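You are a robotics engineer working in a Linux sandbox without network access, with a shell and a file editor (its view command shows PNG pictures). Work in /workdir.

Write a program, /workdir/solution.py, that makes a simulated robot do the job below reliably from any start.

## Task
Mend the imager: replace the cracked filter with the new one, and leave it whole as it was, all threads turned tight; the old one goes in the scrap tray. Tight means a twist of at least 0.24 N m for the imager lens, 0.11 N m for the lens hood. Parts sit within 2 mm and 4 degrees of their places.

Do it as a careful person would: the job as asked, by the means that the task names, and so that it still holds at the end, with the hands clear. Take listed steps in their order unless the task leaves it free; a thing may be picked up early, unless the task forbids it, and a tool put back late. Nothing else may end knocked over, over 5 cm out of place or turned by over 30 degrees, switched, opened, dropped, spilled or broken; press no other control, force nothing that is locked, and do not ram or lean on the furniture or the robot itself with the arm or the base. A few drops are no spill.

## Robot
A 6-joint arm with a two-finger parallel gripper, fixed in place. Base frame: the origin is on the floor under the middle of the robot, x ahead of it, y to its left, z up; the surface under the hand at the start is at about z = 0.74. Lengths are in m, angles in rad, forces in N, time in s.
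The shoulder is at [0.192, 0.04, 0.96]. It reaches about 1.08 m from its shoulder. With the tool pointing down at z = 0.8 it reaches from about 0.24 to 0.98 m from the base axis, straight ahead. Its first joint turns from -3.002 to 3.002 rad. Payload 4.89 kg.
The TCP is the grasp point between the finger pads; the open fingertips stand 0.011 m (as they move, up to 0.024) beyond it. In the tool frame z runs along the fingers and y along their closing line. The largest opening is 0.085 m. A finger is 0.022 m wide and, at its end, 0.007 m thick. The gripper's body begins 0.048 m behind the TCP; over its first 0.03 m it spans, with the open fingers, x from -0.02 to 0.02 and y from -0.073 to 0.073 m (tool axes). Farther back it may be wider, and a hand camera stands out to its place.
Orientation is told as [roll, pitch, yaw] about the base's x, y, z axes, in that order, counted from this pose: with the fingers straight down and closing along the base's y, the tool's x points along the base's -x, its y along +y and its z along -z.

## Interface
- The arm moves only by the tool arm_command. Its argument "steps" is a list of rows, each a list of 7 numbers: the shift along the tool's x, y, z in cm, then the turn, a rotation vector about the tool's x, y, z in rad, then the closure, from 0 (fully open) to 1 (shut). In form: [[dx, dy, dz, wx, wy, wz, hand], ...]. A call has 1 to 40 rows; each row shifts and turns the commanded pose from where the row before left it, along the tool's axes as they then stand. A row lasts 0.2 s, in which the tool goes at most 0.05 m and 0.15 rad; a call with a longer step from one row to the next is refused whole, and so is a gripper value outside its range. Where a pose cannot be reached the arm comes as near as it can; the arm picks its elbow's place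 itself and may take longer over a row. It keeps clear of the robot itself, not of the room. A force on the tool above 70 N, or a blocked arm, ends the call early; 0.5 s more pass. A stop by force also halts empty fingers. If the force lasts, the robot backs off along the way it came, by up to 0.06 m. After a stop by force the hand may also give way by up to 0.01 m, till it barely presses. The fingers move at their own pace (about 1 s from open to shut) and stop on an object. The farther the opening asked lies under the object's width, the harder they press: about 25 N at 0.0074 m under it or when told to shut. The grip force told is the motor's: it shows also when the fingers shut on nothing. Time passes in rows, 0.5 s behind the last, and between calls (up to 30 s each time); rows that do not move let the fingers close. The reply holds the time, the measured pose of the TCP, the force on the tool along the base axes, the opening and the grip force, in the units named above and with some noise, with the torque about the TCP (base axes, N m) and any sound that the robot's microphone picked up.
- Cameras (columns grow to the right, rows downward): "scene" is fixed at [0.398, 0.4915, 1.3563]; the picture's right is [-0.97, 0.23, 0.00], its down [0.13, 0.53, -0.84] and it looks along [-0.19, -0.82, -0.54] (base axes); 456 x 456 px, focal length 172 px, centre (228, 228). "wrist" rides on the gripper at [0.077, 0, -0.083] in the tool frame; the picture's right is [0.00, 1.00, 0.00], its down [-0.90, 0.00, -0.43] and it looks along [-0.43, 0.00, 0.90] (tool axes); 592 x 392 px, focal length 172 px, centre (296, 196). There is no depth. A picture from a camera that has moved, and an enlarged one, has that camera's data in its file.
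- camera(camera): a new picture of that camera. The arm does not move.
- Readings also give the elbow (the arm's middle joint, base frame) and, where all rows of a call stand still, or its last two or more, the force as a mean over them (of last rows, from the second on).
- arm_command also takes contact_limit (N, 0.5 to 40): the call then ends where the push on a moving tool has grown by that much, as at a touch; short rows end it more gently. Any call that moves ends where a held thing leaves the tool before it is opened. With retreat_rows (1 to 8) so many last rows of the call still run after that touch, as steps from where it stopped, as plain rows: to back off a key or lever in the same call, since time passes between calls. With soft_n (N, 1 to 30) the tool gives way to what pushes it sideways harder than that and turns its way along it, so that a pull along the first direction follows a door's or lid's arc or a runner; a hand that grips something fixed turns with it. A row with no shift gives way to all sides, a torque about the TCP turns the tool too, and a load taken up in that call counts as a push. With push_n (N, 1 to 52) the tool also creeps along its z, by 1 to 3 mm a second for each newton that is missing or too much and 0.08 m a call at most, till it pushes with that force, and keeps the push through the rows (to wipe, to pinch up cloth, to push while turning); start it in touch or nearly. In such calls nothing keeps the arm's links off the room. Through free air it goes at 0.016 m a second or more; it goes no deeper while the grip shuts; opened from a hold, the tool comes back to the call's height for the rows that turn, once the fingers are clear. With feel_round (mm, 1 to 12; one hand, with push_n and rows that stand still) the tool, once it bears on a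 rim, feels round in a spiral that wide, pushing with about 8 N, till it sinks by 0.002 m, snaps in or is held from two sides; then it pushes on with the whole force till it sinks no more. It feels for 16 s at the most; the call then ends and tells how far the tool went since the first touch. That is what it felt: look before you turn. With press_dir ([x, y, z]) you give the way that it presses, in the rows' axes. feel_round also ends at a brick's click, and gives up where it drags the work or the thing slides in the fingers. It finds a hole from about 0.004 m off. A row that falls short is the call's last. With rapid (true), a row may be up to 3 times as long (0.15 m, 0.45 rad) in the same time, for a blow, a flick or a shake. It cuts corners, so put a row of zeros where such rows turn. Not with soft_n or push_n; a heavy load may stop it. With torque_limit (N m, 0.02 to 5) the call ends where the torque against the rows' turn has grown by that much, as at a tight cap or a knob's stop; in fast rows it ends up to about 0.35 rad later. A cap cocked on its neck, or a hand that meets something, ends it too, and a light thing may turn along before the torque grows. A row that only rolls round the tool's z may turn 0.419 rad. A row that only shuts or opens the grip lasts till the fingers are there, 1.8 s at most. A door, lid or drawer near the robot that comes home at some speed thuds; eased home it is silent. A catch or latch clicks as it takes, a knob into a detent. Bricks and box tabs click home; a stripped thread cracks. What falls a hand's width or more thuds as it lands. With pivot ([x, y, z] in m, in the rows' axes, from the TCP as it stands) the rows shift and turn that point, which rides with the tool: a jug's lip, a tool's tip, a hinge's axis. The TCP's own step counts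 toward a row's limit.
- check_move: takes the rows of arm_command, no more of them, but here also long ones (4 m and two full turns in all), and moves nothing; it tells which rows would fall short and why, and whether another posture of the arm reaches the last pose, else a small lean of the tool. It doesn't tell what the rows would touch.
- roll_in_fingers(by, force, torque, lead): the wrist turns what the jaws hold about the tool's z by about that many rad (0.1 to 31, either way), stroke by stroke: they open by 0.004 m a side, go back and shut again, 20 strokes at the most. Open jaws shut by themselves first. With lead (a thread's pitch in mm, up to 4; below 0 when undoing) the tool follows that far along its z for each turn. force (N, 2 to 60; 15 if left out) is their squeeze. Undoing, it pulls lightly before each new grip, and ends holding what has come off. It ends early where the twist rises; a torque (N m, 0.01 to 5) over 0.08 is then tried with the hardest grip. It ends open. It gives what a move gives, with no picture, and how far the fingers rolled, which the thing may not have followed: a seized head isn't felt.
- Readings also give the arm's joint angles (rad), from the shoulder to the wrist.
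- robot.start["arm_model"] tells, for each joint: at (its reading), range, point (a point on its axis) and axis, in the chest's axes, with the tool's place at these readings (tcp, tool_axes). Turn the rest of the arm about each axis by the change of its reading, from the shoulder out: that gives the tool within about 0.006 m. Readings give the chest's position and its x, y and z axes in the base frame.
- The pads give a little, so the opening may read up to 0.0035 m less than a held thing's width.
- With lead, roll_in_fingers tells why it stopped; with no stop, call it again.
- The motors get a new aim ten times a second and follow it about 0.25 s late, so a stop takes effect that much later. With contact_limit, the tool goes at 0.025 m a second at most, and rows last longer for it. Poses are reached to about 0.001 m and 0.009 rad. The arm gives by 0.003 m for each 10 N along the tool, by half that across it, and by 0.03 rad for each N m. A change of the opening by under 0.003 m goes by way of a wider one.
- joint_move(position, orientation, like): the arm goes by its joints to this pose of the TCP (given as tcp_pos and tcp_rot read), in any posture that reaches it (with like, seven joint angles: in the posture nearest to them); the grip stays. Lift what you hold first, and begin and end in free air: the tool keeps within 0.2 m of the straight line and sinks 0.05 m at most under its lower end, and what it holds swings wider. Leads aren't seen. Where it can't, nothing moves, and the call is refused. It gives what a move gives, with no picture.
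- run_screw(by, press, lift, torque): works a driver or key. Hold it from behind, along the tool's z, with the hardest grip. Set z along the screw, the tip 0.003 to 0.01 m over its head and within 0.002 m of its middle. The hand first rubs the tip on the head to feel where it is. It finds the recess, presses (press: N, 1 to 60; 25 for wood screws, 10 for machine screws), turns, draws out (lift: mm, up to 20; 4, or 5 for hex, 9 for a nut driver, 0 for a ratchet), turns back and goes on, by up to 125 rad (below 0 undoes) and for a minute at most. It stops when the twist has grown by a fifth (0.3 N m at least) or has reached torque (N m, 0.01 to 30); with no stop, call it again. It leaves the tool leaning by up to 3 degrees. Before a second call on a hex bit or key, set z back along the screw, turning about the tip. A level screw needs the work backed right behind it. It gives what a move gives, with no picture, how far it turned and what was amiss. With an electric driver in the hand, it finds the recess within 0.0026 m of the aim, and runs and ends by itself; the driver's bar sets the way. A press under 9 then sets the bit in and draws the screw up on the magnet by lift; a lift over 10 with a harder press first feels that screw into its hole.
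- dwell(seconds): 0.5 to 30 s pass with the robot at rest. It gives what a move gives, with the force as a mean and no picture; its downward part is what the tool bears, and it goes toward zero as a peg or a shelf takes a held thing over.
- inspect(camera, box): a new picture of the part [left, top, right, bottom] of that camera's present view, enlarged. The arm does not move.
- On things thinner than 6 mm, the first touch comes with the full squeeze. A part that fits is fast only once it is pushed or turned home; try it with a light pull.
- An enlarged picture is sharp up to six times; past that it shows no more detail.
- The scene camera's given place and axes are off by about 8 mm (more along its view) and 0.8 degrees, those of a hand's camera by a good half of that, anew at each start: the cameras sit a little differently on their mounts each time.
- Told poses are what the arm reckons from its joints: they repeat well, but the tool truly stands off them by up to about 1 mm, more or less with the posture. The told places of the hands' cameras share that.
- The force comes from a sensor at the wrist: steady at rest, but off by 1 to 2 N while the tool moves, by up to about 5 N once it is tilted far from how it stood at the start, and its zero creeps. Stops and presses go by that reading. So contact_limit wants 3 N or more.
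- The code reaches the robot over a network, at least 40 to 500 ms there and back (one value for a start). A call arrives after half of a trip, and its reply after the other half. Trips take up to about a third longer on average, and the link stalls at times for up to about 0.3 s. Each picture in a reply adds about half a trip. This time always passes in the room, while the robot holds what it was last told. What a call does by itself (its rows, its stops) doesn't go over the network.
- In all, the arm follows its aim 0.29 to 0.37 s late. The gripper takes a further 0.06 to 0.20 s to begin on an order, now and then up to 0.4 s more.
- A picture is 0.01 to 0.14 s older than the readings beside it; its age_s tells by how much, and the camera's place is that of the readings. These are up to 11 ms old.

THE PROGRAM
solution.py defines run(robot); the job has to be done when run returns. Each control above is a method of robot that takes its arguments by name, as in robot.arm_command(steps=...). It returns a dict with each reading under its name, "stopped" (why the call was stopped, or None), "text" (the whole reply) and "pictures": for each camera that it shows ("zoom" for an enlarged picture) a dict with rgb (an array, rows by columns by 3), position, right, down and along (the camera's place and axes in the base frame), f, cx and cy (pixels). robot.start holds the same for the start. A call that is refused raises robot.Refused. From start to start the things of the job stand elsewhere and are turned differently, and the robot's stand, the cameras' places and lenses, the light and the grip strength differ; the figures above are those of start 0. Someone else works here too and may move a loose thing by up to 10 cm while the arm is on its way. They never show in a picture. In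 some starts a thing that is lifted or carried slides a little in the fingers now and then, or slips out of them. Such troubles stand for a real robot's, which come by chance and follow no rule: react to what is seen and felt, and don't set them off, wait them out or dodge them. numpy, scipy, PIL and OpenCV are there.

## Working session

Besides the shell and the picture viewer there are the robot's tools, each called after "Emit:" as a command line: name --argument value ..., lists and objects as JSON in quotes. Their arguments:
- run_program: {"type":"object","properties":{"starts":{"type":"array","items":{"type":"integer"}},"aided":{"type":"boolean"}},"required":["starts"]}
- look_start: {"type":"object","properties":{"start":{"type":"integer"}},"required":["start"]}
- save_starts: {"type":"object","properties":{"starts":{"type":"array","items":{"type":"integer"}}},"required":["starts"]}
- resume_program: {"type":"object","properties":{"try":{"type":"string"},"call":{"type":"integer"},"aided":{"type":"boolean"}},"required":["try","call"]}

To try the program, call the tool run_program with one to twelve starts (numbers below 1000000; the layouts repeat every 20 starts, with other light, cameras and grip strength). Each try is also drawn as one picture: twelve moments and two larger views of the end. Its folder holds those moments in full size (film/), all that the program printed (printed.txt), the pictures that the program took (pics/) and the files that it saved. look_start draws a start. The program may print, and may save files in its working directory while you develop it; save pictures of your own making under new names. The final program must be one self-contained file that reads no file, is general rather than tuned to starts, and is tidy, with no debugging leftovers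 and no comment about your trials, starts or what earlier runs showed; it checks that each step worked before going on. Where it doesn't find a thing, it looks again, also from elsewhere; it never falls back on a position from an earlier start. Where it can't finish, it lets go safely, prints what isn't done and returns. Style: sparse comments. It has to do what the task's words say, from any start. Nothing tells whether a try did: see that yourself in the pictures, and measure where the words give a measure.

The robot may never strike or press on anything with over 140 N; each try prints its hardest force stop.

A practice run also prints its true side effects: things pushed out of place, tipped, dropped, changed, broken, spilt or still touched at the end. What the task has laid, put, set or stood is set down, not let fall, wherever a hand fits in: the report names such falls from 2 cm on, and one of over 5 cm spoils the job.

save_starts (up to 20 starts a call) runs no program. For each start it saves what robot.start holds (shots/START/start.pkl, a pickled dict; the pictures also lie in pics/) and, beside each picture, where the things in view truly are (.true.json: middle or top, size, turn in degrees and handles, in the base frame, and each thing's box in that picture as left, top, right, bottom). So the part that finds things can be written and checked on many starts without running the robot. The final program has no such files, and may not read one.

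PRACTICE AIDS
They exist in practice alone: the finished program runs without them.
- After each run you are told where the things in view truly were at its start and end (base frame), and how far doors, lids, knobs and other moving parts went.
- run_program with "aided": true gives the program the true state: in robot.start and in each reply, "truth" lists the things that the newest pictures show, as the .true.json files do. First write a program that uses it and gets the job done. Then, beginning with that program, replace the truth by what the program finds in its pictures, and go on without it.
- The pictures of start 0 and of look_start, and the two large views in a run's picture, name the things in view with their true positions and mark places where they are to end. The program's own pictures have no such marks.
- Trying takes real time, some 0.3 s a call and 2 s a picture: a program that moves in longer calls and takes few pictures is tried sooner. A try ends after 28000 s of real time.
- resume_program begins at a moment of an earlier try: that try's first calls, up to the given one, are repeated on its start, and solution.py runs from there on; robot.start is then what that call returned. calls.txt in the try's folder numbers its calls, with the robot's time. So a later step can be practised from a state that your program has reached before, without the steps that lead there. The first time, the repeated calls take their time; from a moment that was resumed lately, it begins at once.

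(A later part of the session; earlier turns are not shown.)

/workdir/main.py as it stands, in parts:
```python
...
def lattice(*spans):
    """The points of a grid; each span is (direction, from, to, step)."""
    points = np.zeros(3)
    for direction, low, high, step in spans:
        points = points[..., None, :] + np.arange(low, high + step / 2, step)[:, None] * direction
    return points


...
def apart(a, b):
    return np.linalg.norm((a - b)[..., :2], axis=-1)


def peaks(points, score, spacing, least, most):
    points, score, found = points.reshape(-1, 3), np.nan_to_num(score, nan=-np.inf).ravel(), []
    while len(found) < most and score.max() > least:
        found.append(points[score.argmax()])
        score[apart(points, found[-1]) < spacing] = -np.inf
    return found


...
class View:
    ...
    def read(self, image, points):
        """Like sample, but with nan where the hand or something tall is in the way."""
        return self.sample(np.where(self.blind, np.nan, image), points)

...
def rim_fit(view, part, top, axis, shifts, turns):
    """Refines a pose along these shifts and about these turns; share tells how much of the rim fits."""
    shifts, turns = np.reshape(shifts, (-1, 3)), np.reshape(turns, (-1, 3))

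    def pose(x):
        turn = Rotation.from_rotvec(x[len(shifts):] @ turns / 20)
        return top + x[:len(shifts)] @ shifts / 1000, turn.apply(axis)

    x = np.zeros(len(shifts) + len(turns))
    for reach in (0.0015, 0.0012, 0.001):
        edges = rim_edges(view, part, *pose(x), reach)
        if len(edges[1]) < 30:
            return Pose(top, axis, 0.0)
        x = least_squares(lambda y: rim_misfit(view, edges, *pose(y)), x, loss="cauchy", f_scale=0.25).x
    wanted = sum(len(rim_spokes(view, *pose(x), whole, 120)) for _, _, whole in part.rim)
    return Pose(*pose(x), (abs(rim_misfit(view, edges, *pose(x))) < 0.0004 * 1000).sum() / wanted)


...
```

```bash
    return points[good & (np.linalg.norm(b.project(points) - there, axis=1) < 0.7) & (depth > 0.08) & (depth < 0.6)]


def fill_board(points, table):
    """Points all over the leaning board on which most of these lie, if there is one."""
    best, random = np.zeros(0, int), np.random.default_rng(0)
    for _ in range(300 if len(points) >= 30 else 0):
        a, b, c = points[random.choice(len(points), 3, replace=False)]
        normal = np.cross(b - a, c - a)
        normal /= np.linalg.norm(normal) + 1e-12
        near = np.flatnonzero(abs((points - a) @ normal) < 0.006)
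        if abs(normal[2]) < 0.9 and len(near) > len(best):
            best = near
    if len(best) < 30:
        return np.zeros((0, 3))
    middle = points[best].mean(0)
    normal = np.linalg.svd(points[best] - middle, full_matrices=False)[2][2]
    level = np.cross(normal, UP) / np.linalg.norm(normal[:2])
    rise = np.cross(normal, level) / np.cross(normal, level)[2]
    width = (points[best] - middle) @ level
    foot = middle - rise * (middle[2] - table)
    return foot + lattice((level, width.min() - 0.025, width.max() + 0.025, 0.01), (rise, 0, 0.27, 0.01)).reshape(-1, 3)


def plan_view(views, grid):
    """The colour at each point of the grid, as most of the views see it."""
    colours = [np.stack([view.read(view.rgb[..., k], grid) for k in range(3)], -1) for view in views]
    with warnings.catch_warnings():
        warnings.simplefilter("ignore")
        return np.nanmedian(colours, 0)


def find_tray(views, centre, table):
    """The middle of the yellow tray's floor and points along its rim, or None."""
    grid = square(np.append(centre[:2], table + 0.02), 0.4, 0.002)
    red, green, blue = np.moveaxis(plan_view(views, grid), -1, 0)
    yellow = ndimage.binary_opening((green > 1.6 * blue + 5) & (red > 0.95 * green) & (green > 0.55 * red))
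    labels, count = ndimage.label(ndimage.binary_fill_holes(yellow))
    for k in range(1, count + 1):
        box = cv2.minAreaRect(1000 * grid[labels == k][:, :2].astype(np.float32))
        size = np.sort(box[1])[::-1] / 1000
        if abs(size - TRAY[:2]).max() < 0.016 and (labels == k).sum() * 0.002 ** 2 > 0.75 * size.prod():
            corners = np.insert(cv2.boxPoints(box) / 1000, 2, table + TRAY[2], axis=1)
            rim = np.linspace(corners, np.roll(corners, 1, 0), 12).reshape(-1, 3)
            return np.append(corners.mean(0)[:2], table + TRAY_FLOOR), rim
    return None


def hand_points(opening):
    """Points all through the gripper and its camera, in the tool's axes."""
    half, step = opening / 2, 0.012
    boxes = (((-0.011, 0.011), (half, half + 0.008), (-0.02, FINGERTIP)),
             ((-0.02, 0.02), (half - 0.01, half + 0.03), (-0.078, -0.025)),
             ((-0.06, 0.045), (0, 0.045), (-0.11, -0.075)),
             ((-0.045, 0.045), (0, 0.045), (-0.22, -0.2)),
             ((0.05, 0.1), (0, 0.02), (-0.11, -0.07)))
    sides = [np.stack(np.meshgrid(*[np.linspace(a, b, int((b - a) / step) + 2) for a, b in box]), -1).reshape(-1, 3)
             for box in boxes]
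    return np.concatenate(sides + [side * [1, -1, 1] for side in sides])


class Arm:
    def __init__(self, robot):
        self.robot, self.now, self.closure = robot, robot.start, 0.0

    @property
    def pos(self):
        return np.array(self.now["tcp_pos"], float)

    @property
    def angles(self):
        """Yaw, pitch and roll; the yaw is counted on through the wrist's whole range."""
        roll, pitch, yaw = self.now["tcp_rot"]
        joints = self.now["joint angles"]
        return np.array([yaw + 2 * np.pi * round((joints[0] - joints[-1] - yaw) / (2 * np.pi)), pitch, roll])

    @property
    def axes(self):
        return tool_axes(*self.angles)

    @property
    def width(self):
        return self.now["gripper_width"]

    def middle_yaw(self, pos):
        """The yaw at which the wrist is midway in its range when the tool is at pos."""
        here = self.pos
        return self.now["joint angles"][0] + np.angle(complex(*pos[:2]) / complex(*here[:2]))

    def command(self, rows, **options):
        self.now = self.robot.arm_command(steps=[[*map(float, row), self.closure] for row in rows], **options)
        return bool(self.now["stopped"])

    def open_to(self, width):
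        self.closure = float(np.clip(1 - width / 0.085, 0, 1))
        self.command([np.zeros(6)])

    def move(self, pos, yaw=None, pitch=None, step=0.035, **options):
        """Goes straight to the pose; tells whether something stopped it."""
        start, shift = self.angles, pos - self.pos
        turn = np.array([start[0] if yaw is None else yaw, start[1] if pitch is None else pitch, 0]) - start
        count = int(max(np.linalg.norm(shift) / step, np.linalg.norm(turn) / 0.13)) + 1
        axes = [tool_axes(*(start + turn * k / count)) for k in range(count + 1)]
        rows = [np.append(100 * shift @ a / count, Rotation.from_matrix(a.T @ b).as_rotvec())
                for a, b in zip(axes, axes[1:])]
        return any(self.command(rows[k:k + 40], **options) for k in range(0, count, 40))

    def go(self, pos, yaw=None, pitch=None, **options):
        if self.move(pos, yaw, pitch, **options):
            raise Trouble(self.now["stopped"])
        if np.linalg.norm(self.pos - pos) > 0.006 or (yaw is not None and abs(self.angles[0] - yaw) > 0.05):
            raise Trouble("the arm fell short of its aim")

    def feel(self, pos, yaw=None, pitch=None, force=4):
        return self.move(pos, yaw, pitch, step=0.002, contact_limit=force)


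class Job:
    def __init__(self, robot):
        self.robot, self.arm = robot, Arm(robot)
        self.mount, self.table = np.zeros(6), TABLE
        self.imager = None  # the foot of its axis
        self.load = None  # what the hand holds, and its pose in the tool's axes
        self.fixed = np.zeros((0, 3))
        self.things = {}  # name: (where it was last seen, points on its top)
        self.views = []
        self.solid = None
        lens = View(robot.start["pictures"]["wrist"])
        self.lens = lens, self.arm.pos, self.arm.axes

    def picture(self, camera="wrist"):
        picture = self.robot.camera(camera=camera)["pictures"][camera]
        return View(picture, self.mount) if camera == "wrist" else View(picture, on_hand=False)

    def close_up(self, point, half=0.04):
        """An enlarged picture of what lies within about half of the point."""
        lens, pos, axes = self.lens
        point = pos + axes @ ((point - self.arm.pos) @ self.arm.axes)
        size = np.array(lens.rgb.shape[1::-1])
        rows = np.clip(2 * lens.f * half / np.linalg.norm(point - lens.pos), size[1] / 6, size[1])
        box = np.round(size * rows / size[1])
        corner = np.clip(np.round(lens.project(point) - box / 2), 0, size - box)
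        reply = self.robot.inspect(camera="wrist", box=[int(k) for k in (*corner, *(corner + box))])
        return View(reply["pictures"]["zoom"], self.mount)

    # Keeping clear of things

    def note(self, name, place=None, tops=None):
        """Records where a loose thing stands, or that it stands there no more."""
        self.things.pop(name, None)
        if place is not None:
            self.things[name] = place, place + 0.022 * spokes(UP, 12) if tops is None else tops
        self.solid = None

    def clearance(self, poses, opening, ignore=None):
        if self.solid is None or self.solid[0] != ignore:
            tops = np.concatenate([self.fixed] + [t[1] for name, t in self.things.items() if name != ignore])
            points = (tops[:, None] - np.arange(0, 0.3, 0.01)[:, None] * UP).reshape(-1, 3)
            self.solid = ignore, cKDTree(points[points[:, 2] > self.table])
        hand = hand_points(opening)
        if self.load:
            part, held = self.load
            ring = held.top + part.radius * spokes(held.axis, 16)
            hand = np.concatenate([hand, ring, ring - part.height * held.axis])
        points = np.concatenate([pos + hand @ tool_axes(yaw, pitch).T for pos, yaw, pitch in poses])
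        return min(0.04, self.solid[1].query(points, distance_upper_bound=0.04)[0].min())

    def best_yaw(self, place, pose_at, opening, ignore=None):
        """The yaw at which pose_at leaves the hand most room."""
        yaws = self.arm.middle_yaw(place) + np.linspace(-2.7, 2.7, 37)
        room = np.array([self.clearance([pose_at(yaw)], opening, ignore) for yaw in yaws])
        return yaws[np.argmax(room - 0.001 * abs(yaws - self.arm.angles[0]))]

    def travel(self, pos, yaw, pitch=0.0):
        """Goes up, across and down to the pose, no higher than the way needs."""
        arm = self.arm
        start, end = np.append(arm.pos, arm.angles[:2]), np.append(pos, [yaw, pitch])
        count = int(max(apart(start, end) / 0.015, abs(end - start)[3:].max() / 0.15)) + 2
        way = np.linspace(start, end, count)
        wanted = min([0.025] + [self.clearance([(p[:3], *p[3:])], arm.width) - 0.002 for p in (start, end)])
        height = max(start[2], end[2])
        while height < self.table + LOOKOUT and self.clearance(
                [(np.append(p[:2], height), *p[3:]) for p in way], arm.width) < wanted:
            height += 0.015
        if height > start[2] + 0.005:
            arm.go(np.append(start[:2], height))
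        if height > end[2] + 0.005:
            arm.go(np.append(end[:2], height), yaw, pitch)
        arm.go(pos, yaw, pitch)

    # Finding things

    def find_imager(self):
        """Looks round, draws near the likeliest place and ends over the hood."""
        arm = self.arm
        spots = square(self.table * UP, 1.0, 0.008).reshape(-1, 3)
        spots = spots[(abs(apart(spots, 0) - 0.62) < 0.33) & (spots[:, 0] > -0.3)]
        votes, weights = np.zeros(len(spots)), np.full(len(spots), 1.0)
        arm.open_to(0.085)
        arm.go(np.append(arm.pos[:2], max(arm.pos[2], self.table + LOOKOUT + 0.04)), pitch=0)
        views = [self.picture("scene")]
        for _ in range(10):
            middle = arm.middle_yaw(arm.pos)
            for yaw in sorted(middle + np.array([-1.05, 0, 1.05]), reverse=bool(arm.angles[0] > middle)):
                arm.go(arm.pos, yaw, 0)
                views.append(self.picture())
            for view in views:
                vote = imager_votes(view, spots)
                weight = np.isfinite(vote) * np.clip(0.7 / np.linalg.norm(spots - view.pos, axis=1), 0, 2) ** 2
                votes, weights = votes + weight * np.nan_to_num(vote), weights + weight
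            views, spot = [], spots[np.argmax(votes / weights)]
            gap = apart(spot, arm.pos)
            if gap > 0.15:
                arm.move(arm.pos + (spot - arm.pos) * [1, 1, 0] * min(0.25, gap - 0.06) / gap)
                continue
            arm.move(spot + LOOKOUT * UP)
            guess = spot + HOOD_TOP * UP
            hood = find_upright(self.close_up(guess), HOOD, guess, 0.025, 0.036, 0.0015)
            print("imager", spot, hood)
            if hood.share > 0.6:
                self.imager = np.append(hood.top[:2], self.table)
                return hood.top
            votes[apart(spots, spot) < 0.02] = -1e3
        raise Trouble("the imager is not to be seen")

    def survey(self, place, pairs=False):
        """Pictures all round from high over the place; with pairs, each has a partner beside it."""
        arm, views, partners = self.arm, [], []
        above, middle = np.append(place[:2], self.table + LOOKOUT), arm.middle_yaw(place)
        if arm.pos[2] < above[2] - 0.005:
            arm.go(np.append(arm.pos[:2], above[2]))
        for yaw in sorted(middle + np.array([-2.35, -0.8, 0.8, 2.35]), reverse=bool(arm.angles[0] > middle)):
            arm.go(above, yaw, 0)
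            views.append(self.picture())
            if pairs:
                arm.go(above + 0.036 * arm.axes[:, 1], yaw, 0)
                partners.append(self.picture())
        return views, partners

    def touch_hood(self, top, margin):
        """The height of the hood's rim, felt with the fingertips."""
        self.arm.go(top + (FINGERTIP + margin) * UP, pitch=0)
        self.arm.open_to(0.04)
        touched = self.arm.feel(top + (FINGERTIP - margin) * UP, force=3)
        height = self.arm.pos[2] - FINGERTIP
        self.arm.go(self.arm.pos + 0.015 * UP)
        if not touched:
            raise Trouble("the fingers did not meet the hood")
        return height

    def measure_imager(self, top):
        """Finds the imager's axis and height, and how the hand's camera really sits."""
        arm, views, tops = self.arm, [], []
        middle = arm.middle_yaw(top)
        sense = 1 if arm.angles[0] > middle else -1
        rounds = (((2.35, 0, 0), (0.8, 0.03, 0.03), (-0.8, 0, 0), (-2.35, 0.02, -0.03)),
                  ((-2.35, 0, 0), (-0.8, 0, 0), (0.8, 0, 0)))
        for stands, height, reach, depth in zip(rounds, (0.075, 0.03), (0.018, 0.004), (0.024, 0.006)):
            for turn, ahead, aside in stands:
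                yaw = middle + sense * turn
                arm.go(top + tool_axes(yaw) @ [-ahead, aside, -height], yaw, 0)
                view = self.close_up(top, 0.055)
                hood = find_upright(view, HOOD, top, reach, depth)
                print("cal", hood)
                if hood.share > 0.5:
                    views.append(view)
                    tops.append(hood.top)
            if len(views) < 3:
                raise Trouble("the hood's rim does not show")
            self.mount, top = calibrate(views, tops, np.mean(tops, 0)[2] if height > 0.05 else top[2])
            tops = [top] * len(views)
        self.mount, top = calibrate(views, tops, self.touch_hood(top, 0.022))
        self.imager = top - HOOD_TOP * UP
        self.table = self.imager[2]
        print("mount", self.mount * 1000, "top", top)

    def map_bench(self):
        top = self.find_imager()
        views, partners = self.survey(top, pairs=True)
        self.measure_imager(top)
        for view in views + partners:
            view.adjust(self.mount)
        cloud = np.concatenate([stereo(a, b) for a, b in zip(views, partners)])
        cloud = cloud[(cloud[:, 2] > self.table + 0.03) & (apart(cloud, self.imager) > 0.06)]
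        cloud = cloud[cKDTree(cloud).query_ball_point(cloud, 0.02, return_length=True) >= 5]
        imager = [self.imager + height * UP + radius * spokes(UP, 24) for radius, height in
                  ((0.012, HOOD_TOP), (0.025, HOOD_TOP), (0.03, 0.07), (0.042, 0.06), (0.05, 0.025))]
        self.fixed = np.concatenate([cloud, fill_board(cloud, self.table), *imager])
        self.views = self.unmask(views)
        around = plan_view(self.views, self.imager + 0.12 * spokes(UP, 100))
        self.mat = np.nanmedian(around, 0)
        tray = find_tray(self.views, self.imager, self.table)
        if tray:
            self.note("tray", *tray)
        for spot in self.spots(FILTER, self.views)[:1]:
            self.note("new filter", spot)
        print("things", {k: v[0] for k, v in self.things.items()}, "mat", self.mat)

    def unmask(self, views):
        """Blanks what is fixed and tall in these views, so that only the table's things are left."""
        for view in views:
            view.hide(self.fixed, 0.01)
        return views

    def spots(self, part, views):
        """Where on the table the views show something of the part's colour and size, likeliest first."""
        grid = square(self.imager + 0.7 * part.height * UP, 0.45, 0.003)
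        colour = plan_view(views, grid)
        if part.red:
            mask = colour[..., 0] > 1.35 * colour[..., 1:].max(-1) + 10
            mask &= colour[..., 1] < 1.5 * colour[..., 2] + 10
        else:
            mask = (colour.max(-1) < 0.6 * self.mat.max()) & (colour[..., 0] < 1.5 * colour[..., 1])
        near, wide = (ndimage.uniform_filter(mask.astype(float), int(k * part.radius / 0.003)) for k in (2, 4.5))
        score = near - 1.5 * wide
        found = peaks(grid, score, 0.035, 0.15, 4)
        return [np.append(spot[:2], self.table + part.height) for spot in found]

    def look_down(self, place):
        """A picture from over the place, past the hand and its load."""
        def pose_at(yaw):
            return np.append(place[:2], self.table + 0.19) - 0.09 * tool_axes(yaw)[:, 0], yaw, 0.0

        self.travel(*pose_at(self.best_yaw(place, pose_at, self.arm.width)))
        return self.unmask([self.picture()])

    def looks(self, place):
        """Ever wider looks for something that was last seen at the place."""
        if place is not None:
            yield self.look_down(place)
        inward = -self.imager * [1, 1, 0] / np.linalg.norm(self.imager[:2])
        for shift in (0 * inward, 0.15 * inward, *(k * np.cross(inward, UP) + 0.08 * inward for k in (-0.15, 0.15))):
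            self.views = self.unmask(self.survey(self.imager + shift)[0])
            yield self.views

    def last_seen(self, name):
        return self.things[name][0] if name in self.things else None

    def examine(self, part, name, top):
        """Stands over the part, ready to take it; gives its pose, or None if it is not there."""
        opening = 2 * part.radius + 0.02
        self.arm.open_to(opening)
        for _ in range(3):
            grip = top + (FINGERTIP - part.grip_depth) * UP
            yaw = self.best_yaw(top, lambda yaw: (grip, yaw, 0.0), opening, name)
            self.travel(top + 0.06 * UP, yaw)
            view = self.close_up(top, 0.05)
            pose = find_upright(view, part, top, 0.02, 0.006)
            print("examine", name, top, pose)
            if pose.share < 0.6 or (part.red and cracked(view, pose) != (name == "old filter")):
                return None
            if apart(pose.top, top) < 0.005:
                return pose
            top = pose.top
        return None

    def locate(self, part, name):
        """Finds a part where it was, else on the imager, else anywhere on the table."""
        last = self.last_seen(name)
        pose = None if last is None else self.examine(part, name, last)
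        if pose:
            return pose
        self.note(name)
        for views in self.looks(last):
            for spot in self.spots(part, views):
                pose = self.examine(part, name, spot)
                if pose:
                    return pose
        raise Trouble(f"the {name} is not to be seen")

    def free_spot(self, views, centre, half):
        """A place on the bare mat with room all round."""
        grid = square(np.append(centre[:2], self.table), half, 0.004)
        colour = np.log(plan_view(views, grid) + 5) - np.log(self.mat + 5)
        light = np.nan_to_num(colour.mean(-1), nan=-1)
        bare = (np.ptp(colour, axis=-1) < 0.1) & (abs(light) < 0.35)
        bare &= ndimage.morphological_gradient(light, 3) < 0.1
        labels, _ = ndimage.label(bare)
        counts = np.bincount(labels[bare & (apart(grid, centre) < 0.13)], minlength=1)
        room = 0.004 * ndimage.distance_transform_edt(np.pad(bare & (labels == counts.argmax()), 1))[1:-1, 1:-1]
        score = np.minimum(room, 0.08) - 0.1 * apart(grid, centre)
        spots = peaks(grid, np.where(room > 0.04, score, -1), 0.04, -0.5, 1)
        print("free", spots, room.max())
        return spots[0] if spots else None

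    # Handling

    def see_load(self, part):
        """Measures how the part lies between the fingers."""
        arm = self.arm
        if abs(arm.width - 2 * part.radius + 0.001) > 0.004:
            self.load = None
            raise Trouble(f"the {part.name} is not in the fingers")
        x, y, z = arm.axes.T
        usual = arm.pos + (FINGERTIP - part.grip_depth) * z
        tops = usual + lattice((x, -0.014, 0.014, 0.001), (z, -0.006, 0.018, 0.001))
        axes = [np.sin(tilt) * x - np.cos(tilt) * z for tilt in np.linspace(-0.48, 0.48, 13)]
        pose = find_rim(self.close_up(usual + 0.004 * z, 0.042), part, tops, axes, [x, y, z], [y])
        held = Pose((pose.top - arm.pos) @ arm.axes, pose.axis @ arm.axes, pose.share)
        print("load", part.name, held, arm.width)
        if pose.share > 0.35:
            self.load = part, held
        return pose.share > 0.35

    def take(self, part, name, pose):
        arm = self.arm
        if arm.move(pose.top + (FINGERTIP - part.grip_depth) * UP, pitch=0, step=0.005, contact_limit=5):
            raise Trouble(f"the fingers met something on their way down to the {name}")
        arm.open_to(2 * part.radius - 0.012)
        if not self.see_load(part) or abs(self.load[1].top[0]) > 0.005:
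            self.load = None
            raise Trouble(f"the grip on the {name} is bad")
        self.note(name)
        self.lift(0.025)

    def lift(self, height):
        self.arm.go(self.arm.pos + height * UP, step=0.005, contact_limit=12)

    def carry_pose(self, top, yaw):
        """The tool's pose that holds the load level with its top at this point."""
        held = self.load[1]
        pitch = np.arctan2(held.axis[0], -held.axis[2])
        return top - tool_axes(yaw, pitch) @ held.top, yaw, pitch

    def load_top(self):
        return self.arm.pos + self.arm.axes @ self.load[1].top

    def lower(self, top, approach, opening):
        """Lowers the load until it bears on something; gives how far over top it then is."""
        arm, part = self.arm, self.load[0]
        yaw = self.best_yaw(top, lambda yaw: self.carry_pose(top + approach * UP, yaw), opening)
        self.travel(*self.carry_pose(top + (approach + 0.025) * UP, yaw))
        for gap in (0.008, 0.003):
            if not self.see_load(part):
                raise Trouble(f"the {part.name} does not show between the fingers")
            if arm.move(*self.carry_pose(top + (approach + gap) * UP, yaw), step=0.004, contact_limit=4):
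                break
        else:
            if not arm.feel(*self.carry_pose(top - 0.006 * UP, yaw)):
                self.see_load(part)
                raise Trouble(f"the {part.name} met nothing to stand on")
        self.see_load(part)
        print("lower", self.load_top() - top, arm.now["contact_force"], arm.now["stopped"])
        return self.load_top()[2] - top[2]

    def fit(self, top, approach, tolerance):
        """Slides the load over the lens until its top is within tolerance of top."""
        over = self.lower(top, approach, 2 * self.load[0].radius + 0.012)
        if over > tolerance:
            self.arm.command([np.zeros(6)] * 3, push_n=10, feel_round=4)
            self.see_load(self.load[0])
            over = self.load_top()[2] - top[2]
            print("felt", over, self.arm.now["text"])
        if over > tolerance:
            self.lift(0.02)
            raise Trouble(f"the {self.load[0].name} does not go on")

    def let_go(self, name):
        self.note(name, self.load_top())
        self.arm.open_to(2 * self.load[0].radius + 0.012)
        self.load = None

    def put_down(self, name, floor):
        part = self.load[0]
        if self.lower(floor + part.height * UP, 0.003, 2 * part.radius + 0.012) > 0.004:
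            self.lift(0.03)
            raise Trouble(f"something is in the way of the {name}")
        self.let_go(name)
        self.arm.go(self.arm.pos + 0.05 * UP)

    def roll(self, by, **options):
        lead = float(np.copysign(THREAD_LEAD, by))
        self.arm.now = self.robot.roll_in_fingers(by=by, force=30, lead=lead, **options)
        print("roll", self.arm.now["text"])

    # The steps of the job

    def unscrew_hood(self):
        arm, top = self.arm, self.imager + HOOD_TOP * UP
        arm.open_to(0.068)
        self.travel(top + 0.04 * UP, arm.angles[0])
        arm.go(top + (FINGERTIP - HOOD.grip_depth) * UP, step=0.005, contact_limit=5)
        for _ in range(3):
            self.roll(-24)
            if arm.now["stopped"] and "come off" in arm.now["stopped"]:
                break
        arm.open_to(2 * HOOD.radius - 0.012)
        self.see_load(HOOD)
        self.lift(0.035)

    def park_hood(self):
        if not self.load:
            return
        spot = self.free_spot(self.views, self.imager, 0.3)
        if spot is not None:
            spot = self.free_spot(self.look_down(spot), spot, 0.1)
        if spot is None:
            self.views = self.unmask(self.survey(self.imager)[0])
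            raise Trouble("no room on the mat for the hood")
        self.put_down("hood", spot)

    def scrap_old_filter(self):
        if not self.load:
            self.things.setdefault("old filter", (self.imager + FILTER_TOP * UP, np.zeros((0, 3))))
            self.take(FILTER, "old filter", self.locate(FILTER, "old filter"))
        for views in self.looks(self.last_seen("tray")):
            tray = find_tray(views, self.imager, self.table)
            if tray:
                break
        else:
            raise Trouble("the scrap tray is not to be seen")
        print("tray", tray[0])
        self.note("tray", *tray)
        self.put_down("old filter", tray[0])

    def fit_new_filter(self):
        top = self.imager + FILTER_TOP * UP
        if not self.load:
            self.take(FILTER, "new filter", self.locate(FILTER, "new filter"))
        self.fit(top, 0.008, 0.0015)
        self.let_go("new filter")
        self.arm.go(top + 0.04 * UP, pitch=0)
        view = self.close_up(top)
        pose = find_rim(view, FILTER, square(top, 0.004, 0.001), [UP], np.eye(3), [X, Y])
        print("seated", pose.top - top, pose)
        if pose.share < 0.6 or np.linalg.norm(pose.top - top) > 0.002 or pose.axis[2] < np.cos(0.05):
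            raise Trouble("the new filter is not seated")

    def fit_hood(self):
        if not self.load:
            self.take(HOOD, "hood", self.locate(HOOD, "hood"))
        self.fit(self.imager + (HOOD_TOP + 0.0023) * UP, 0.021, 0.002)
        self.let_go("hood")

    def tighten_hood(self):
        arm, top = self.arm, self.imager + HOOD_TOP * UP
        arm.open_to(0.064)
        arm.go(top + (FINGERTIP - HOOD.grip_depth + 0.002) * UP, pitch=0)
        self.roll(24, torque=0.15)
        arm.open_to(0.064)
        arm.go(top + (FINGERTIP - HOOD.grip_depth) * UP, arm.middle_yaw(top) + 1.0, 0)
        arm.open_to(2 * HOOD.radius - 0.012)
        rest, twist = arm.now["wrist_torque"][2], 0
        for _ in range(60):
            arm.command([[0, 0, 0, 0, 0, 0.025], np.zeros(6), np.zeros(6)])
            twist = arm.now["wrist_torque"][2] - rest
            print("twist", arm.angles[0], twist)
            if twist > TIGHT:
                break
        arm.open_to(0.064)
        over = self.touch_hood(top, 0.006) - top[2]
        print("over", over)
        if twist < TIGHT or over > 0.0012:
            raise Trouble("the hood is not tight")

    def attempt(self, step, tries=5):
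        for left in reversed(range(tries)):
            try:
                return step()
            except (Trouble, self.robot.Refused) as trouble:
                print(f"{step.__name__}: {trouble}")
                self.recover()
                if not left:
                    raise Trouble(str(trouble)) from trouble

    def recover(self):
        arm = self.arm
        arm.command([np.zeros(6)] * 3)
        if self.load and abs(arm.width - 2 * self.load[0].radius + 0.001) > 0.004:
            self.load = None
        if not self.load:
            arm.open_to(min(0.085, max(0.06, arm.width + 0.012)))
        arm.move(arm.pos + 0.04 * UP, step=0.01)


def run(robot):
    job = Job(robot)
    steps = [job.map_bench, job.unscrew_hood, job.park_hood, job.scrap_old_filter, job.fit_new_filter,
             job.fit_hood, job.tighten_hood]
    try:
        for step in steps:
            job.attempt(step, 3)
    except Trouble as trouble:
        print(f"Not done: {step.__name__}: {trouble}")
    job.arm.move(np.append(job.arm.pos[:2], job.table + LOOKOUT))
E
cat > dev.py <<'E'


# ---- development wrapper ----
import pickle as _pickle
np.set_printoptions(precision=4, suppress=True, linewidth=200)
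_run = run
class _Spy:
    def __init__(s, robot):
        s.r, s.start, s.Refused, s.n, s.log, s.last, s.T = robot, robot.start, robot.Refused, 0, [], robot.start, {}
    def __getattr__(s, name):
        def call(**kw):
            r = getattr(s.r, name)(**kw); s.n += 1
            if 'tcp_pos' in r: s.last = r
            if r.get('stopped'): print(f"  [{s.n}] t={r.get('t')} {name} stopped: {r['stopped']} F={r.get('contact_force')} p={r.get('tcp_pos')} w={r.get('gripper_width')}")
            for k, p in (r.get('pictures') or {}).items():
                s.log.append(dict(p, n=s.n, kind=k, tcp=s.last['tcp_pos'], rot=s.last['tcp_rot'], w=s.last['gripper_width'], truth=r.get('truth')))
                out = ''
                for t in r.get('truth') or []:
                    if t['name'] in ('lens hood', 'cracked filter', 'new filter', 'scrap tray', 'imager lens'):
                        v = (t['centre'], t['tilt'])
                        if s.T.get(t['name']) != v: out += f" {t['name']} {t['centre']} tilt {t['tilt']};"
                        s.T[t['name']] = v
                print(f"  [{s.n}] {k} t={s.last['t']}{out}")
            return r
        return call
def run(robot):
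    spy = _Spy(robot)
    try:
        _run(spy)
    finally:
        _pickle.dump(spy.log, open('log.pkl', 'wb'))
E
cat > t_map.py <<'E'
from main import *; from data import *; from sheet import sheet; import time
np.set_printoptions(precision=3,suppress=True,linewidth=200)
ims=[]
for d,L,T in logs():
    t0=time.time()
    top=np.array(T['lens hood']['centre'])+[0,0,0.018]
    V=[View(p) for p in L if p['tag']=='cal']
    F=[find_upright(v,HOOD,top,0.018,0.024) for v in V]
    m,c=calibrate(V,[f[0] for f in F],0.882)
    t1=time.time()
    class J(Job):
        def __init__(s): s.things={}; s.mount=m; s.table=0.74; s.imager=c-HOOD_TOP*UP
        def find_imager(s): return c
        def survey(s,*a,**k): return [View(p,m) for p in L if p['tag']=='map'],[View(p,m) for p in L if p['tag']=='map2']
        def measure_imager(s,t): pass
    j=J(); j.map_bench()
    t2=time.time()
    sp=j.spots(FILTER,j.views); hs=j.spots(HOOD,j.views); fs=j.free_spot(j.views,j.imager,0.3)
    print(d[-2:],np.array([f.share for f in F]),'tray',j.things['tray'][0][:2]-T['scrap tray']['centre'][:2],'new',[s[:2]-T['new filter']['centre'][:2] for s in sp],'hood',len(hs),'%.1f %.1f %.1f'%(t1-t0,t2-t1,time.time()-t2))
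    G=square(j.imager,0.4,0.002); O=np.nan_to_num(plan_view(j.views,G))[...,::-1].astype(np.uint8).copy()
    px=lambda p:tuple((((p[:2]-j.imager[:2])/0.002+200)[::-1]).astype(int))
    for p in j.fixed: cv2.circle(O,px(p),0,(255,0,0),-1)
    l=T['leaflet']; B=cv2.boxPoints((tuple(l['centre'][:2]),tuple(l['size'][:2]),l['yaw'])); cv2.polylines(O,[np.array([px(b) for b in B])],True,(255,0,255))
    for p in sp: cv2.circle(O,px(p),14,(0,0,255),1)
    for p in hs: cv2.circle(O,px(p),14,(0,255,255),1)
    if fs is not None: cv2.circle(O,px(fs),13,(0,255,0),2)
    ims.append(O)
sheet(ims,'v/a.png',4,440,440)
E
python3 t_map.py | grep -v '^things'
```

```text
free [array([ 0.476, -0.684,  0.74 ])] 0.112
20 [0.995 0.984 0.984 0.989 0.989 0.969] tray [-0.001 -0.002] new [array([-0.002, -0.002])] hood 4 1.8 0.6 0.5
free [array([0.584, 0.602, 0.74 ])] 0.112
21 [0.995 0.957 0.968 0.899 0.984 0.984] tray [0.001 0.   ] new [array([-0.   , -0.001])] hood 4 1.4 0.5 0.4
free [array([0.456, 0.479, 0.74 ])] 0.092
24 [0.989 0.973 0.926 0.882 0.925 0.984] tray [-0. -0.] new [array([0.001, 0.002])] hood 4 1.5 0.6 0.4
free [array([0.522, 0.429, 0.74 ])] 0.084
25 [0.984 0.968 0.969 0.862 0.973 0.974] tray [ 0.001 -0.001] new [array([ 0.001, -0.002])] hood 4 2.0 1.0 0.8
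free [array([0.534, 0.544, 0.74 ])] 0.10522357150372724
26 [0.989 0.984 0.974 0.893 0.968 0.964] tray [ 0.001 -0.002] new [array([-0.   , -0.001])] hood 3 1.8 0.5 0.3
free [array([ 0.375, -0.529,  0.74 ])] 0.08475848040166836
30 [0.995 0.995 0.969 0.941 0.984 0.964] tray [-0.001 -0.   ] new [array([-0.002, -0.   ])] hood 4 1.4 0.5 0.3
free [array([0.374, 0.894, 0.74 ])] 0.09838699100999075
31 [0.882 0.888 0.979 0.882 0.947 0.984] tray [0.002 0.001] new [] hood 1 1.6 0.6 0.4
free [array([0.482, 0.799, 0.74 ])] 0.09879271228182775
32 [0.936 0.941 0.974 0.851 0.973 0.974] tray [0.002 0.001] new [array([0.   , 0.001])] hood 4 1.4 0.5 0.4
free [array([0.348, 0.452, 0.74 ])] 0.092
33 [0.995 0.989 0.958 0.877 0.957 0.979] tray [0.001 0.   ] new [array([-0.001, -0.001])] hood 4 1.4 0.5 0.4
free [array([0.358, 0.575, 0.74 ])] 0.088
37 [0.936 0.941 0.968 0.856 0.984 1.   ] tray [ 0.001 -0.001] new [array([ 0.002, -0.001])] hood 0 1.4 0.5 0.4
```

View /workdir/v/a.png

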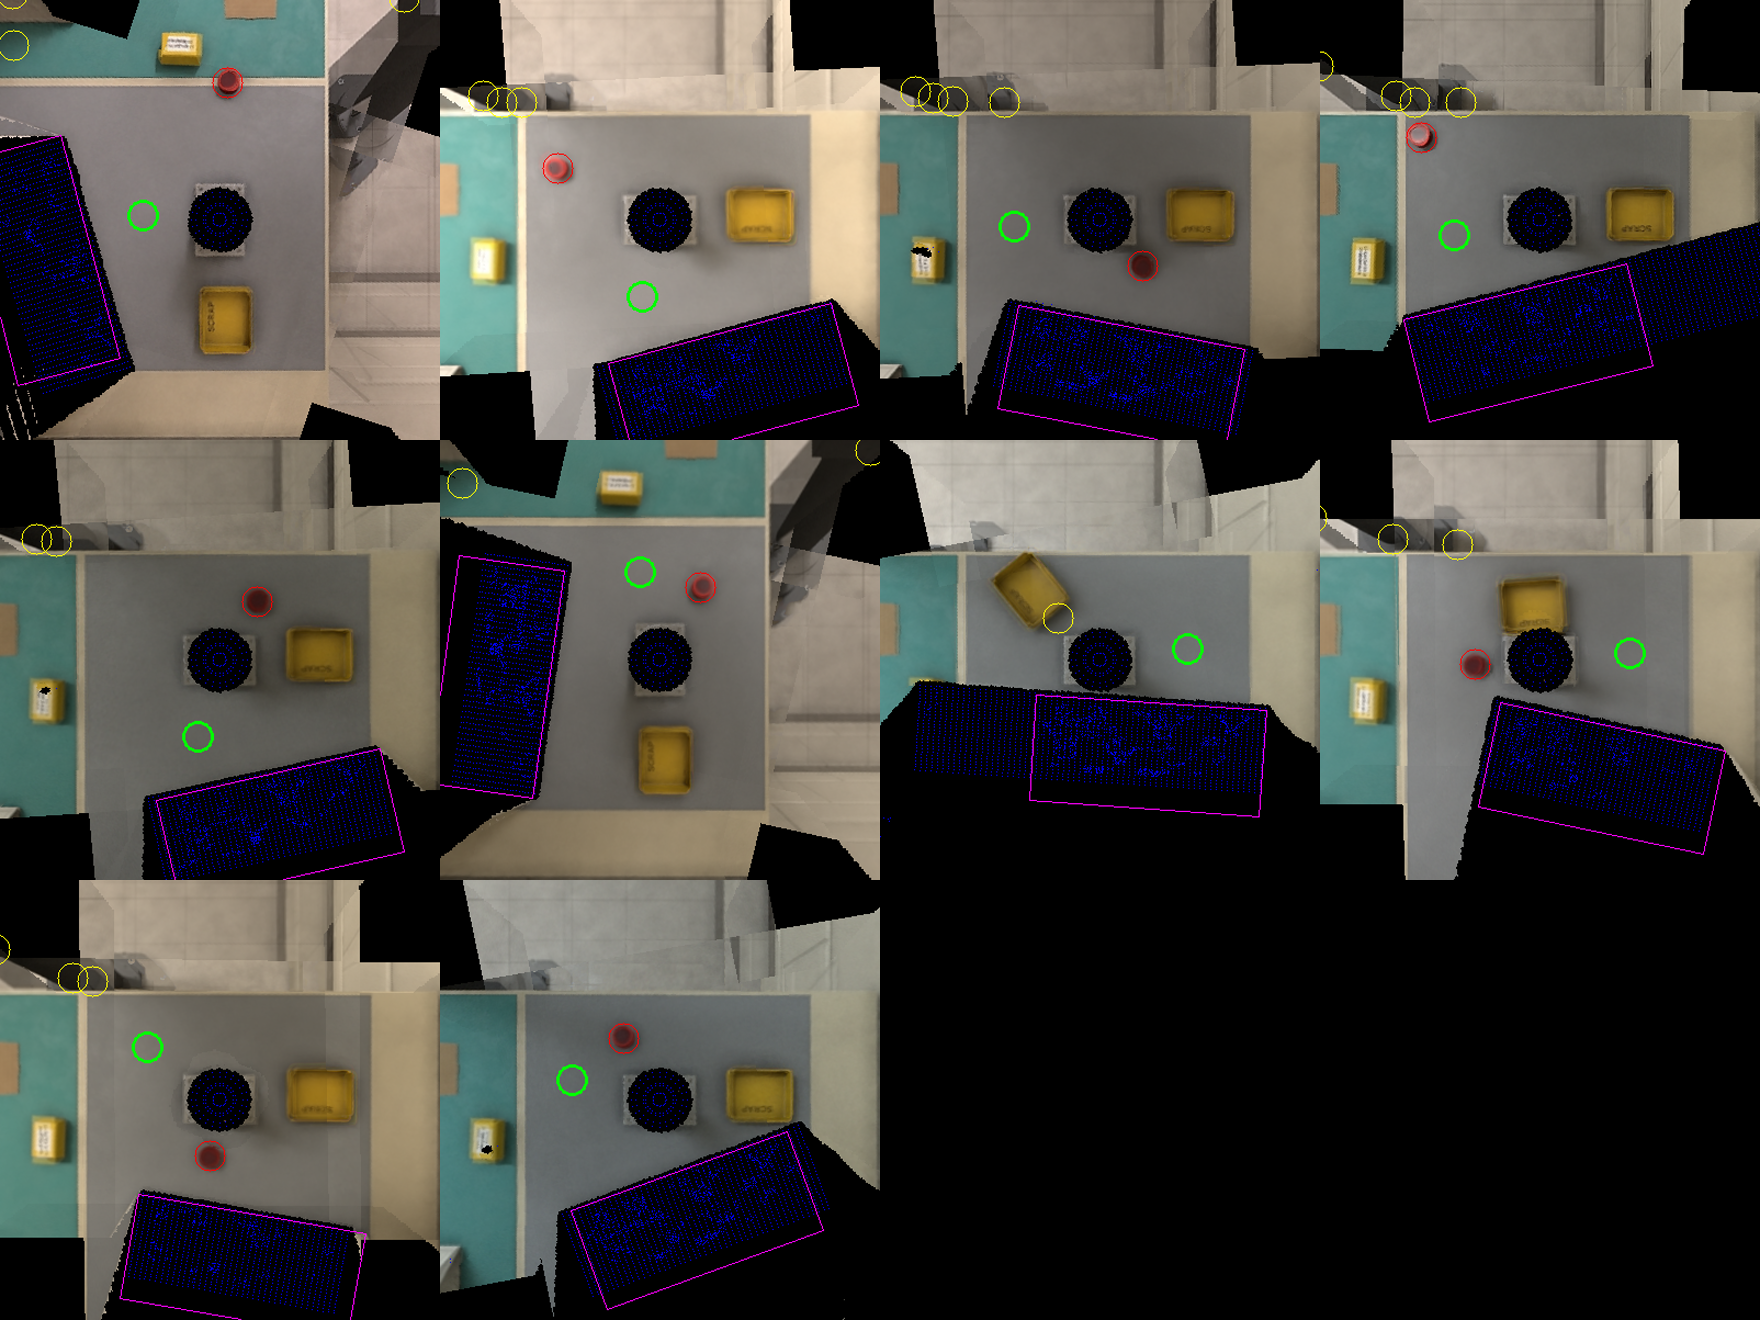

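```bash
cd /workdir && python3 - <<'E'
s=open('main.py').read()
s=s.replace('''    width = (points[best] - middle) @ level
    foot = middle - rise * (middle[2] - table)
    return foot + lattice((level, width.min() - 0.025, width.max() + 0.025, 0.01), (rise, 0, 0.27, 0.01)).reshape(-1, 3)
''','''    width = np.sort((points[best] - middle) @ level)
    width = max(np.split(width, np.flatnonzero(np.diff(width) > 0.12) + 1), key=len)
    board = lattice((level, width[0] - 0.025, width[-1] + 0.025, 0.01), (rise, 0, 0.27, 0.01))
    return middle - rise * (middle[2] - table) + board.reshape(-1, 3)
''')
s=s.replace('''        near, wide = (ndimage.uniform_filter(mask.astype(float), int(k * part.radius / 0.003)) for k in (2, 4.5))
        score = near - 1.5 * wide
        found = peaks(grid, score, 0.035, 0.15, 4)
        return [np.append(spot[:2], self.table + part.height) for spot in found]
''','''            mask &= colour[..., 1] < 1.5 * colour[..., 2] + 5
        labels, count = ndimage.label(ndimage.binary_closing(mask, iterations=2))
        areas = np.bincount(labels.ravel()) * 0.003 ** 2 / (np.pi * part.radius ** 2)
        mask = ((areas > 0.15) & (areas < 3))[labels] & (labels > 0) & (apart(grid, 0) > 0.3)
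        score = ndimage.gaussian_filter(mask.astype(float), 0.6 * part.radius / 0.003)
        return [np.append(spot[:2], self.table + part.height) for spot in peaks(grid, score, 0.04, 0.25, 4)]
''')
s=s.replace("< 0.0004 * 1000)","< 0.4)")
open('main.py','w').write(s)
E
python3 t_map.py | grep -v '^things\|^free'; cat main.py dev.py > solution.py
```

```text
20 [0.995 0.984 0.984 0.989 0.989 0.969] tray [-0.001 -0.002] new [array([-0.002, -0.002])] hood 3 1.4 0.5 0.3
21 [0.995 0.957 0.968 0.899 0.984 0.984] tray [0.001 0.   ] new [array([-0.   , -0.001])] hood 4 1.3 0.5 0.3
24 [0.989 0.973 0.926 0.882 0.925 0.984] tray [-0. -0.] new [array([0.001, 0.002])] hood 4 1.4 0.5 0.4
25 [0.984 0.968 0.969 0.862 0.973 0.974] tray [ 0.001 -0.001] new [array([0.01 , 0.004])] hood 1 1.4 0.5 0.4
26 [0.989 0.984 0.974 0.893 0.968 0.964] tray [ 0.001 -0.002] new [array([-0.   , -0.001])] hood 3 1.6 0.5 0.6
30 [0.995 0.995 0.969 0.941 0.984 0.964] tray [-0.001 -0.   ] new [array([0.001, 0.003])] hood 4 1.4 0.5 0.4
31 [0.882 0.888 0.979 0.882 0.947 0.984] tray [0.002 0.001] new [array([ 0.001, -0.001])] hood 2 1.6 0.6 0.4
32 [0.936 0.941 0.974 0.851 0.973 0.974] tray [0.002 0.001] new [array([0.   , 0.001])] hood 4 1.6 0.5 0.4
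33 [0.995 0.989 0.958 0.877 0.957 0.979] tray [0.001 0.   ] new [array([-0.001, -0.001])] hood 1 1.4 0.5 0.4
37 [0.936 0.941 0.968 0.856 0.984 1.   ] tray [ 0.001 -0.001] new [array([-0.001, -0.001])] hood 2 1.5 0.5 0.4
```

Emit:
run_program --starts '[24]' --aided true

```text
start 24: the program ran to its end; ended at 384 s after 150 calls; force stops 0; side effects: none; picture: runs/015_start24/film.png
truly, at the start (base frame, m): new filter middle [0.527, 0.711, 0.747], turned 173.0 degrees; lamp ring middle [0.444, 0.635, 0.803], turned -90.0 degrees; imager lens middle [0.444, 0.635, 0.832], turned -90.0 degrees; lens hood middle [0.444, 0.635, 0.864], turned -90.0 degrees; cracked filter middle [0.444, 0.635, 0.861], turned -90.0 degrees; scrap tray inside top [0.434, 0.81, 0.744], turned 90.0 degrees
truly, at the end (base frame, m): new filter middle [0.444, 0.635, 0.861], turned 174.0 degrees; lamp ring middle [0.444, 0.635, 0.803], turned -90.0 degrees; imager lens middle [0.444, 0.635, 0.832], turned -90.0 degrees; lens hood middle [0.444, 0.635, 0.864], turned -11.0 degrees; cracked filter middle [0.434, 0.811, 0.751], turned -114.0 degrees; scrap tray inside top [0.434, 0.81, 0.744], turned 90.0 degrees; scrap tray middle [0.434, 0.81, 0.753], turned -90.0 degrees; leaflet middle [0.735, 0.675, 0.873], turned -101.0 degrees; loan battery middle [0.514, 0.333, 0.753], turned -2.0 degrees
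truly, parts that move: brown mailer left inner wall turns from 90 (shut) to 0 (open) degrees: 0 at the start, 0 to 0 on the way, 0 at the end; brown mailer left wall top turns from 90 (shut) to 0 (open) degrees: -0 at the start, -0 to -0 on the way, -0 at the end; brown mailer left outer wall turns from 90 (shut) to 0 (open) degrees: -0 at the start, -0 to -0 on the way, -0 at the end; brown mailer left front ear turns from 90 (shut) to 0 (open) degrees: -0 at the start, -0 to -0 on the way, -0 at the end; brown mailer left back ear turns from 90 (shut) to 0 (open) degrees: 0 at the start, 0 to 0 on the way, 0 at the end; brown mailer left lid wing turns from 90 (shut) to 0 (open) degrees: 0 at the start, 0 to 0 on the way, 0 at the end; brown mailer back wall turns from 90 (shut) to 0 (open) degrees: -0 at the start, -0 to -0 on the way, -0 at the end
examine hood [0.4696 0.4755 0.7768] Pose(top=array([0.4697, 0.4751, 0.7761]), axis=array([0., 0., 1.]), share=np.float64(0.9893048128342246))
  [121] zoom t=260.0 lens hood [0.47, 0.475, 0.758] tilt 0;
load lens hood Pose(top=array([ 0.0003, -0.0001, -0.0024]), axis=array([ 0.0054,  0.    , -1.    ]), share=np.float64(0.9251336898395722)) 0.0497
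  [125] zoom t=266.0 lens hood [0.443, 0.635, 0.912] tilt 0;
load lens hood Pose(top=array([ 0.0023, -0.0001, -0.0034]), axis=array([ 0.0543,  0.    , -0.9985]), share=np.float64(0.7540106951871658)) 0.0497
  [127] zoom t=268.3 lens hood [0.445, 0.635, 0.896] tilt 3;
load lens hood Pose(top=array([ 0.0002,  0.0002, -0.0023]), axis=array([ 0.0057, -0.    , -1.    ]), share=np.float64(0.9037433155080213)) 0.0497
  [129] t=273.6 arm_command stopped: stopped in row 15: the force on the tool changed by as much as was asked; the commanded pose now lies on the row's line, as far along as the tool got F=[0.5, 0.4, 0.3] p=[0.4444, 0.6354, 0.8817] w=0.0497
  [130] zoom t=273.6 lens hood [0.444, 0.635, 0.866] tilt 0;
load lens hood Pose(top=array([ 0.0023,  0.0002, -0.003 ]), axis=array([ 0.058 ,  0.    , -0.9983]), share=np.float64(0.7754010695187166)) 0.0497
lower [-0.0007 -0.0012  0.0001] [0.5, 0.4, 0.3] stopped in row 15: the force on the tool changed by as much as was asked; the commanded pose now lies on the row's line, as far along as the tool got
  [134] t=358.4 roll_in_fingers stopped: the twist at the wrist rose to the torque asked for F=[0.5, 0.6, -0.3] p=[0.4439, 0.6351, 0.8805] w=0.0736
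roll t: 358.4
tcp_pos: [0.4439, 0.6351, 0.8805]
tcp_rot: [0.0, 0.002, -0.827]
contact_force: [0.5, 0.6, -0.3]
mean force: [0.41, 0.49, -0.15]
wrist_torque: [-0.08, 0.08, 0.02]
gripper_width: 0.0736
grasp_force: 0.2
joint angles: [0.845, 0.698, 0.0, 1.3, 2.0, 1.569, 1.672]
elbow: [0.2362, 0.2091, 1.2851]
chest position: [0.0, -0.0001, 0.9599]
chest axes: [[1.0, 0.0, 0.0], [0.0, 1.0, 0.0], [0.0, 0.0, 1.0]]
fingers rolled: 17.715
strokes: 8
stopped: the twist at the wrist rose to the torque asked for
twist 1.826 0.2
twist 1.8 0.21000000000000002
twist 1.775 0.2
twist 1.745 0.21000000000000002
twist 1.724 0.2
twist 1.704 0.21000000000000002
twist 1.684 0.5700000000000001
  [148] t=381.6 arm_command stopped: stopped in row 5: the force on the tool changed by as much as was asked; the commanded pose now lies on the row's line, as far along as the tool got F=[0.5, 1.0, 0.6] p=[0.444, 0.6344, 0.9047] w=0.0408
over -0.00010000000000010001
```

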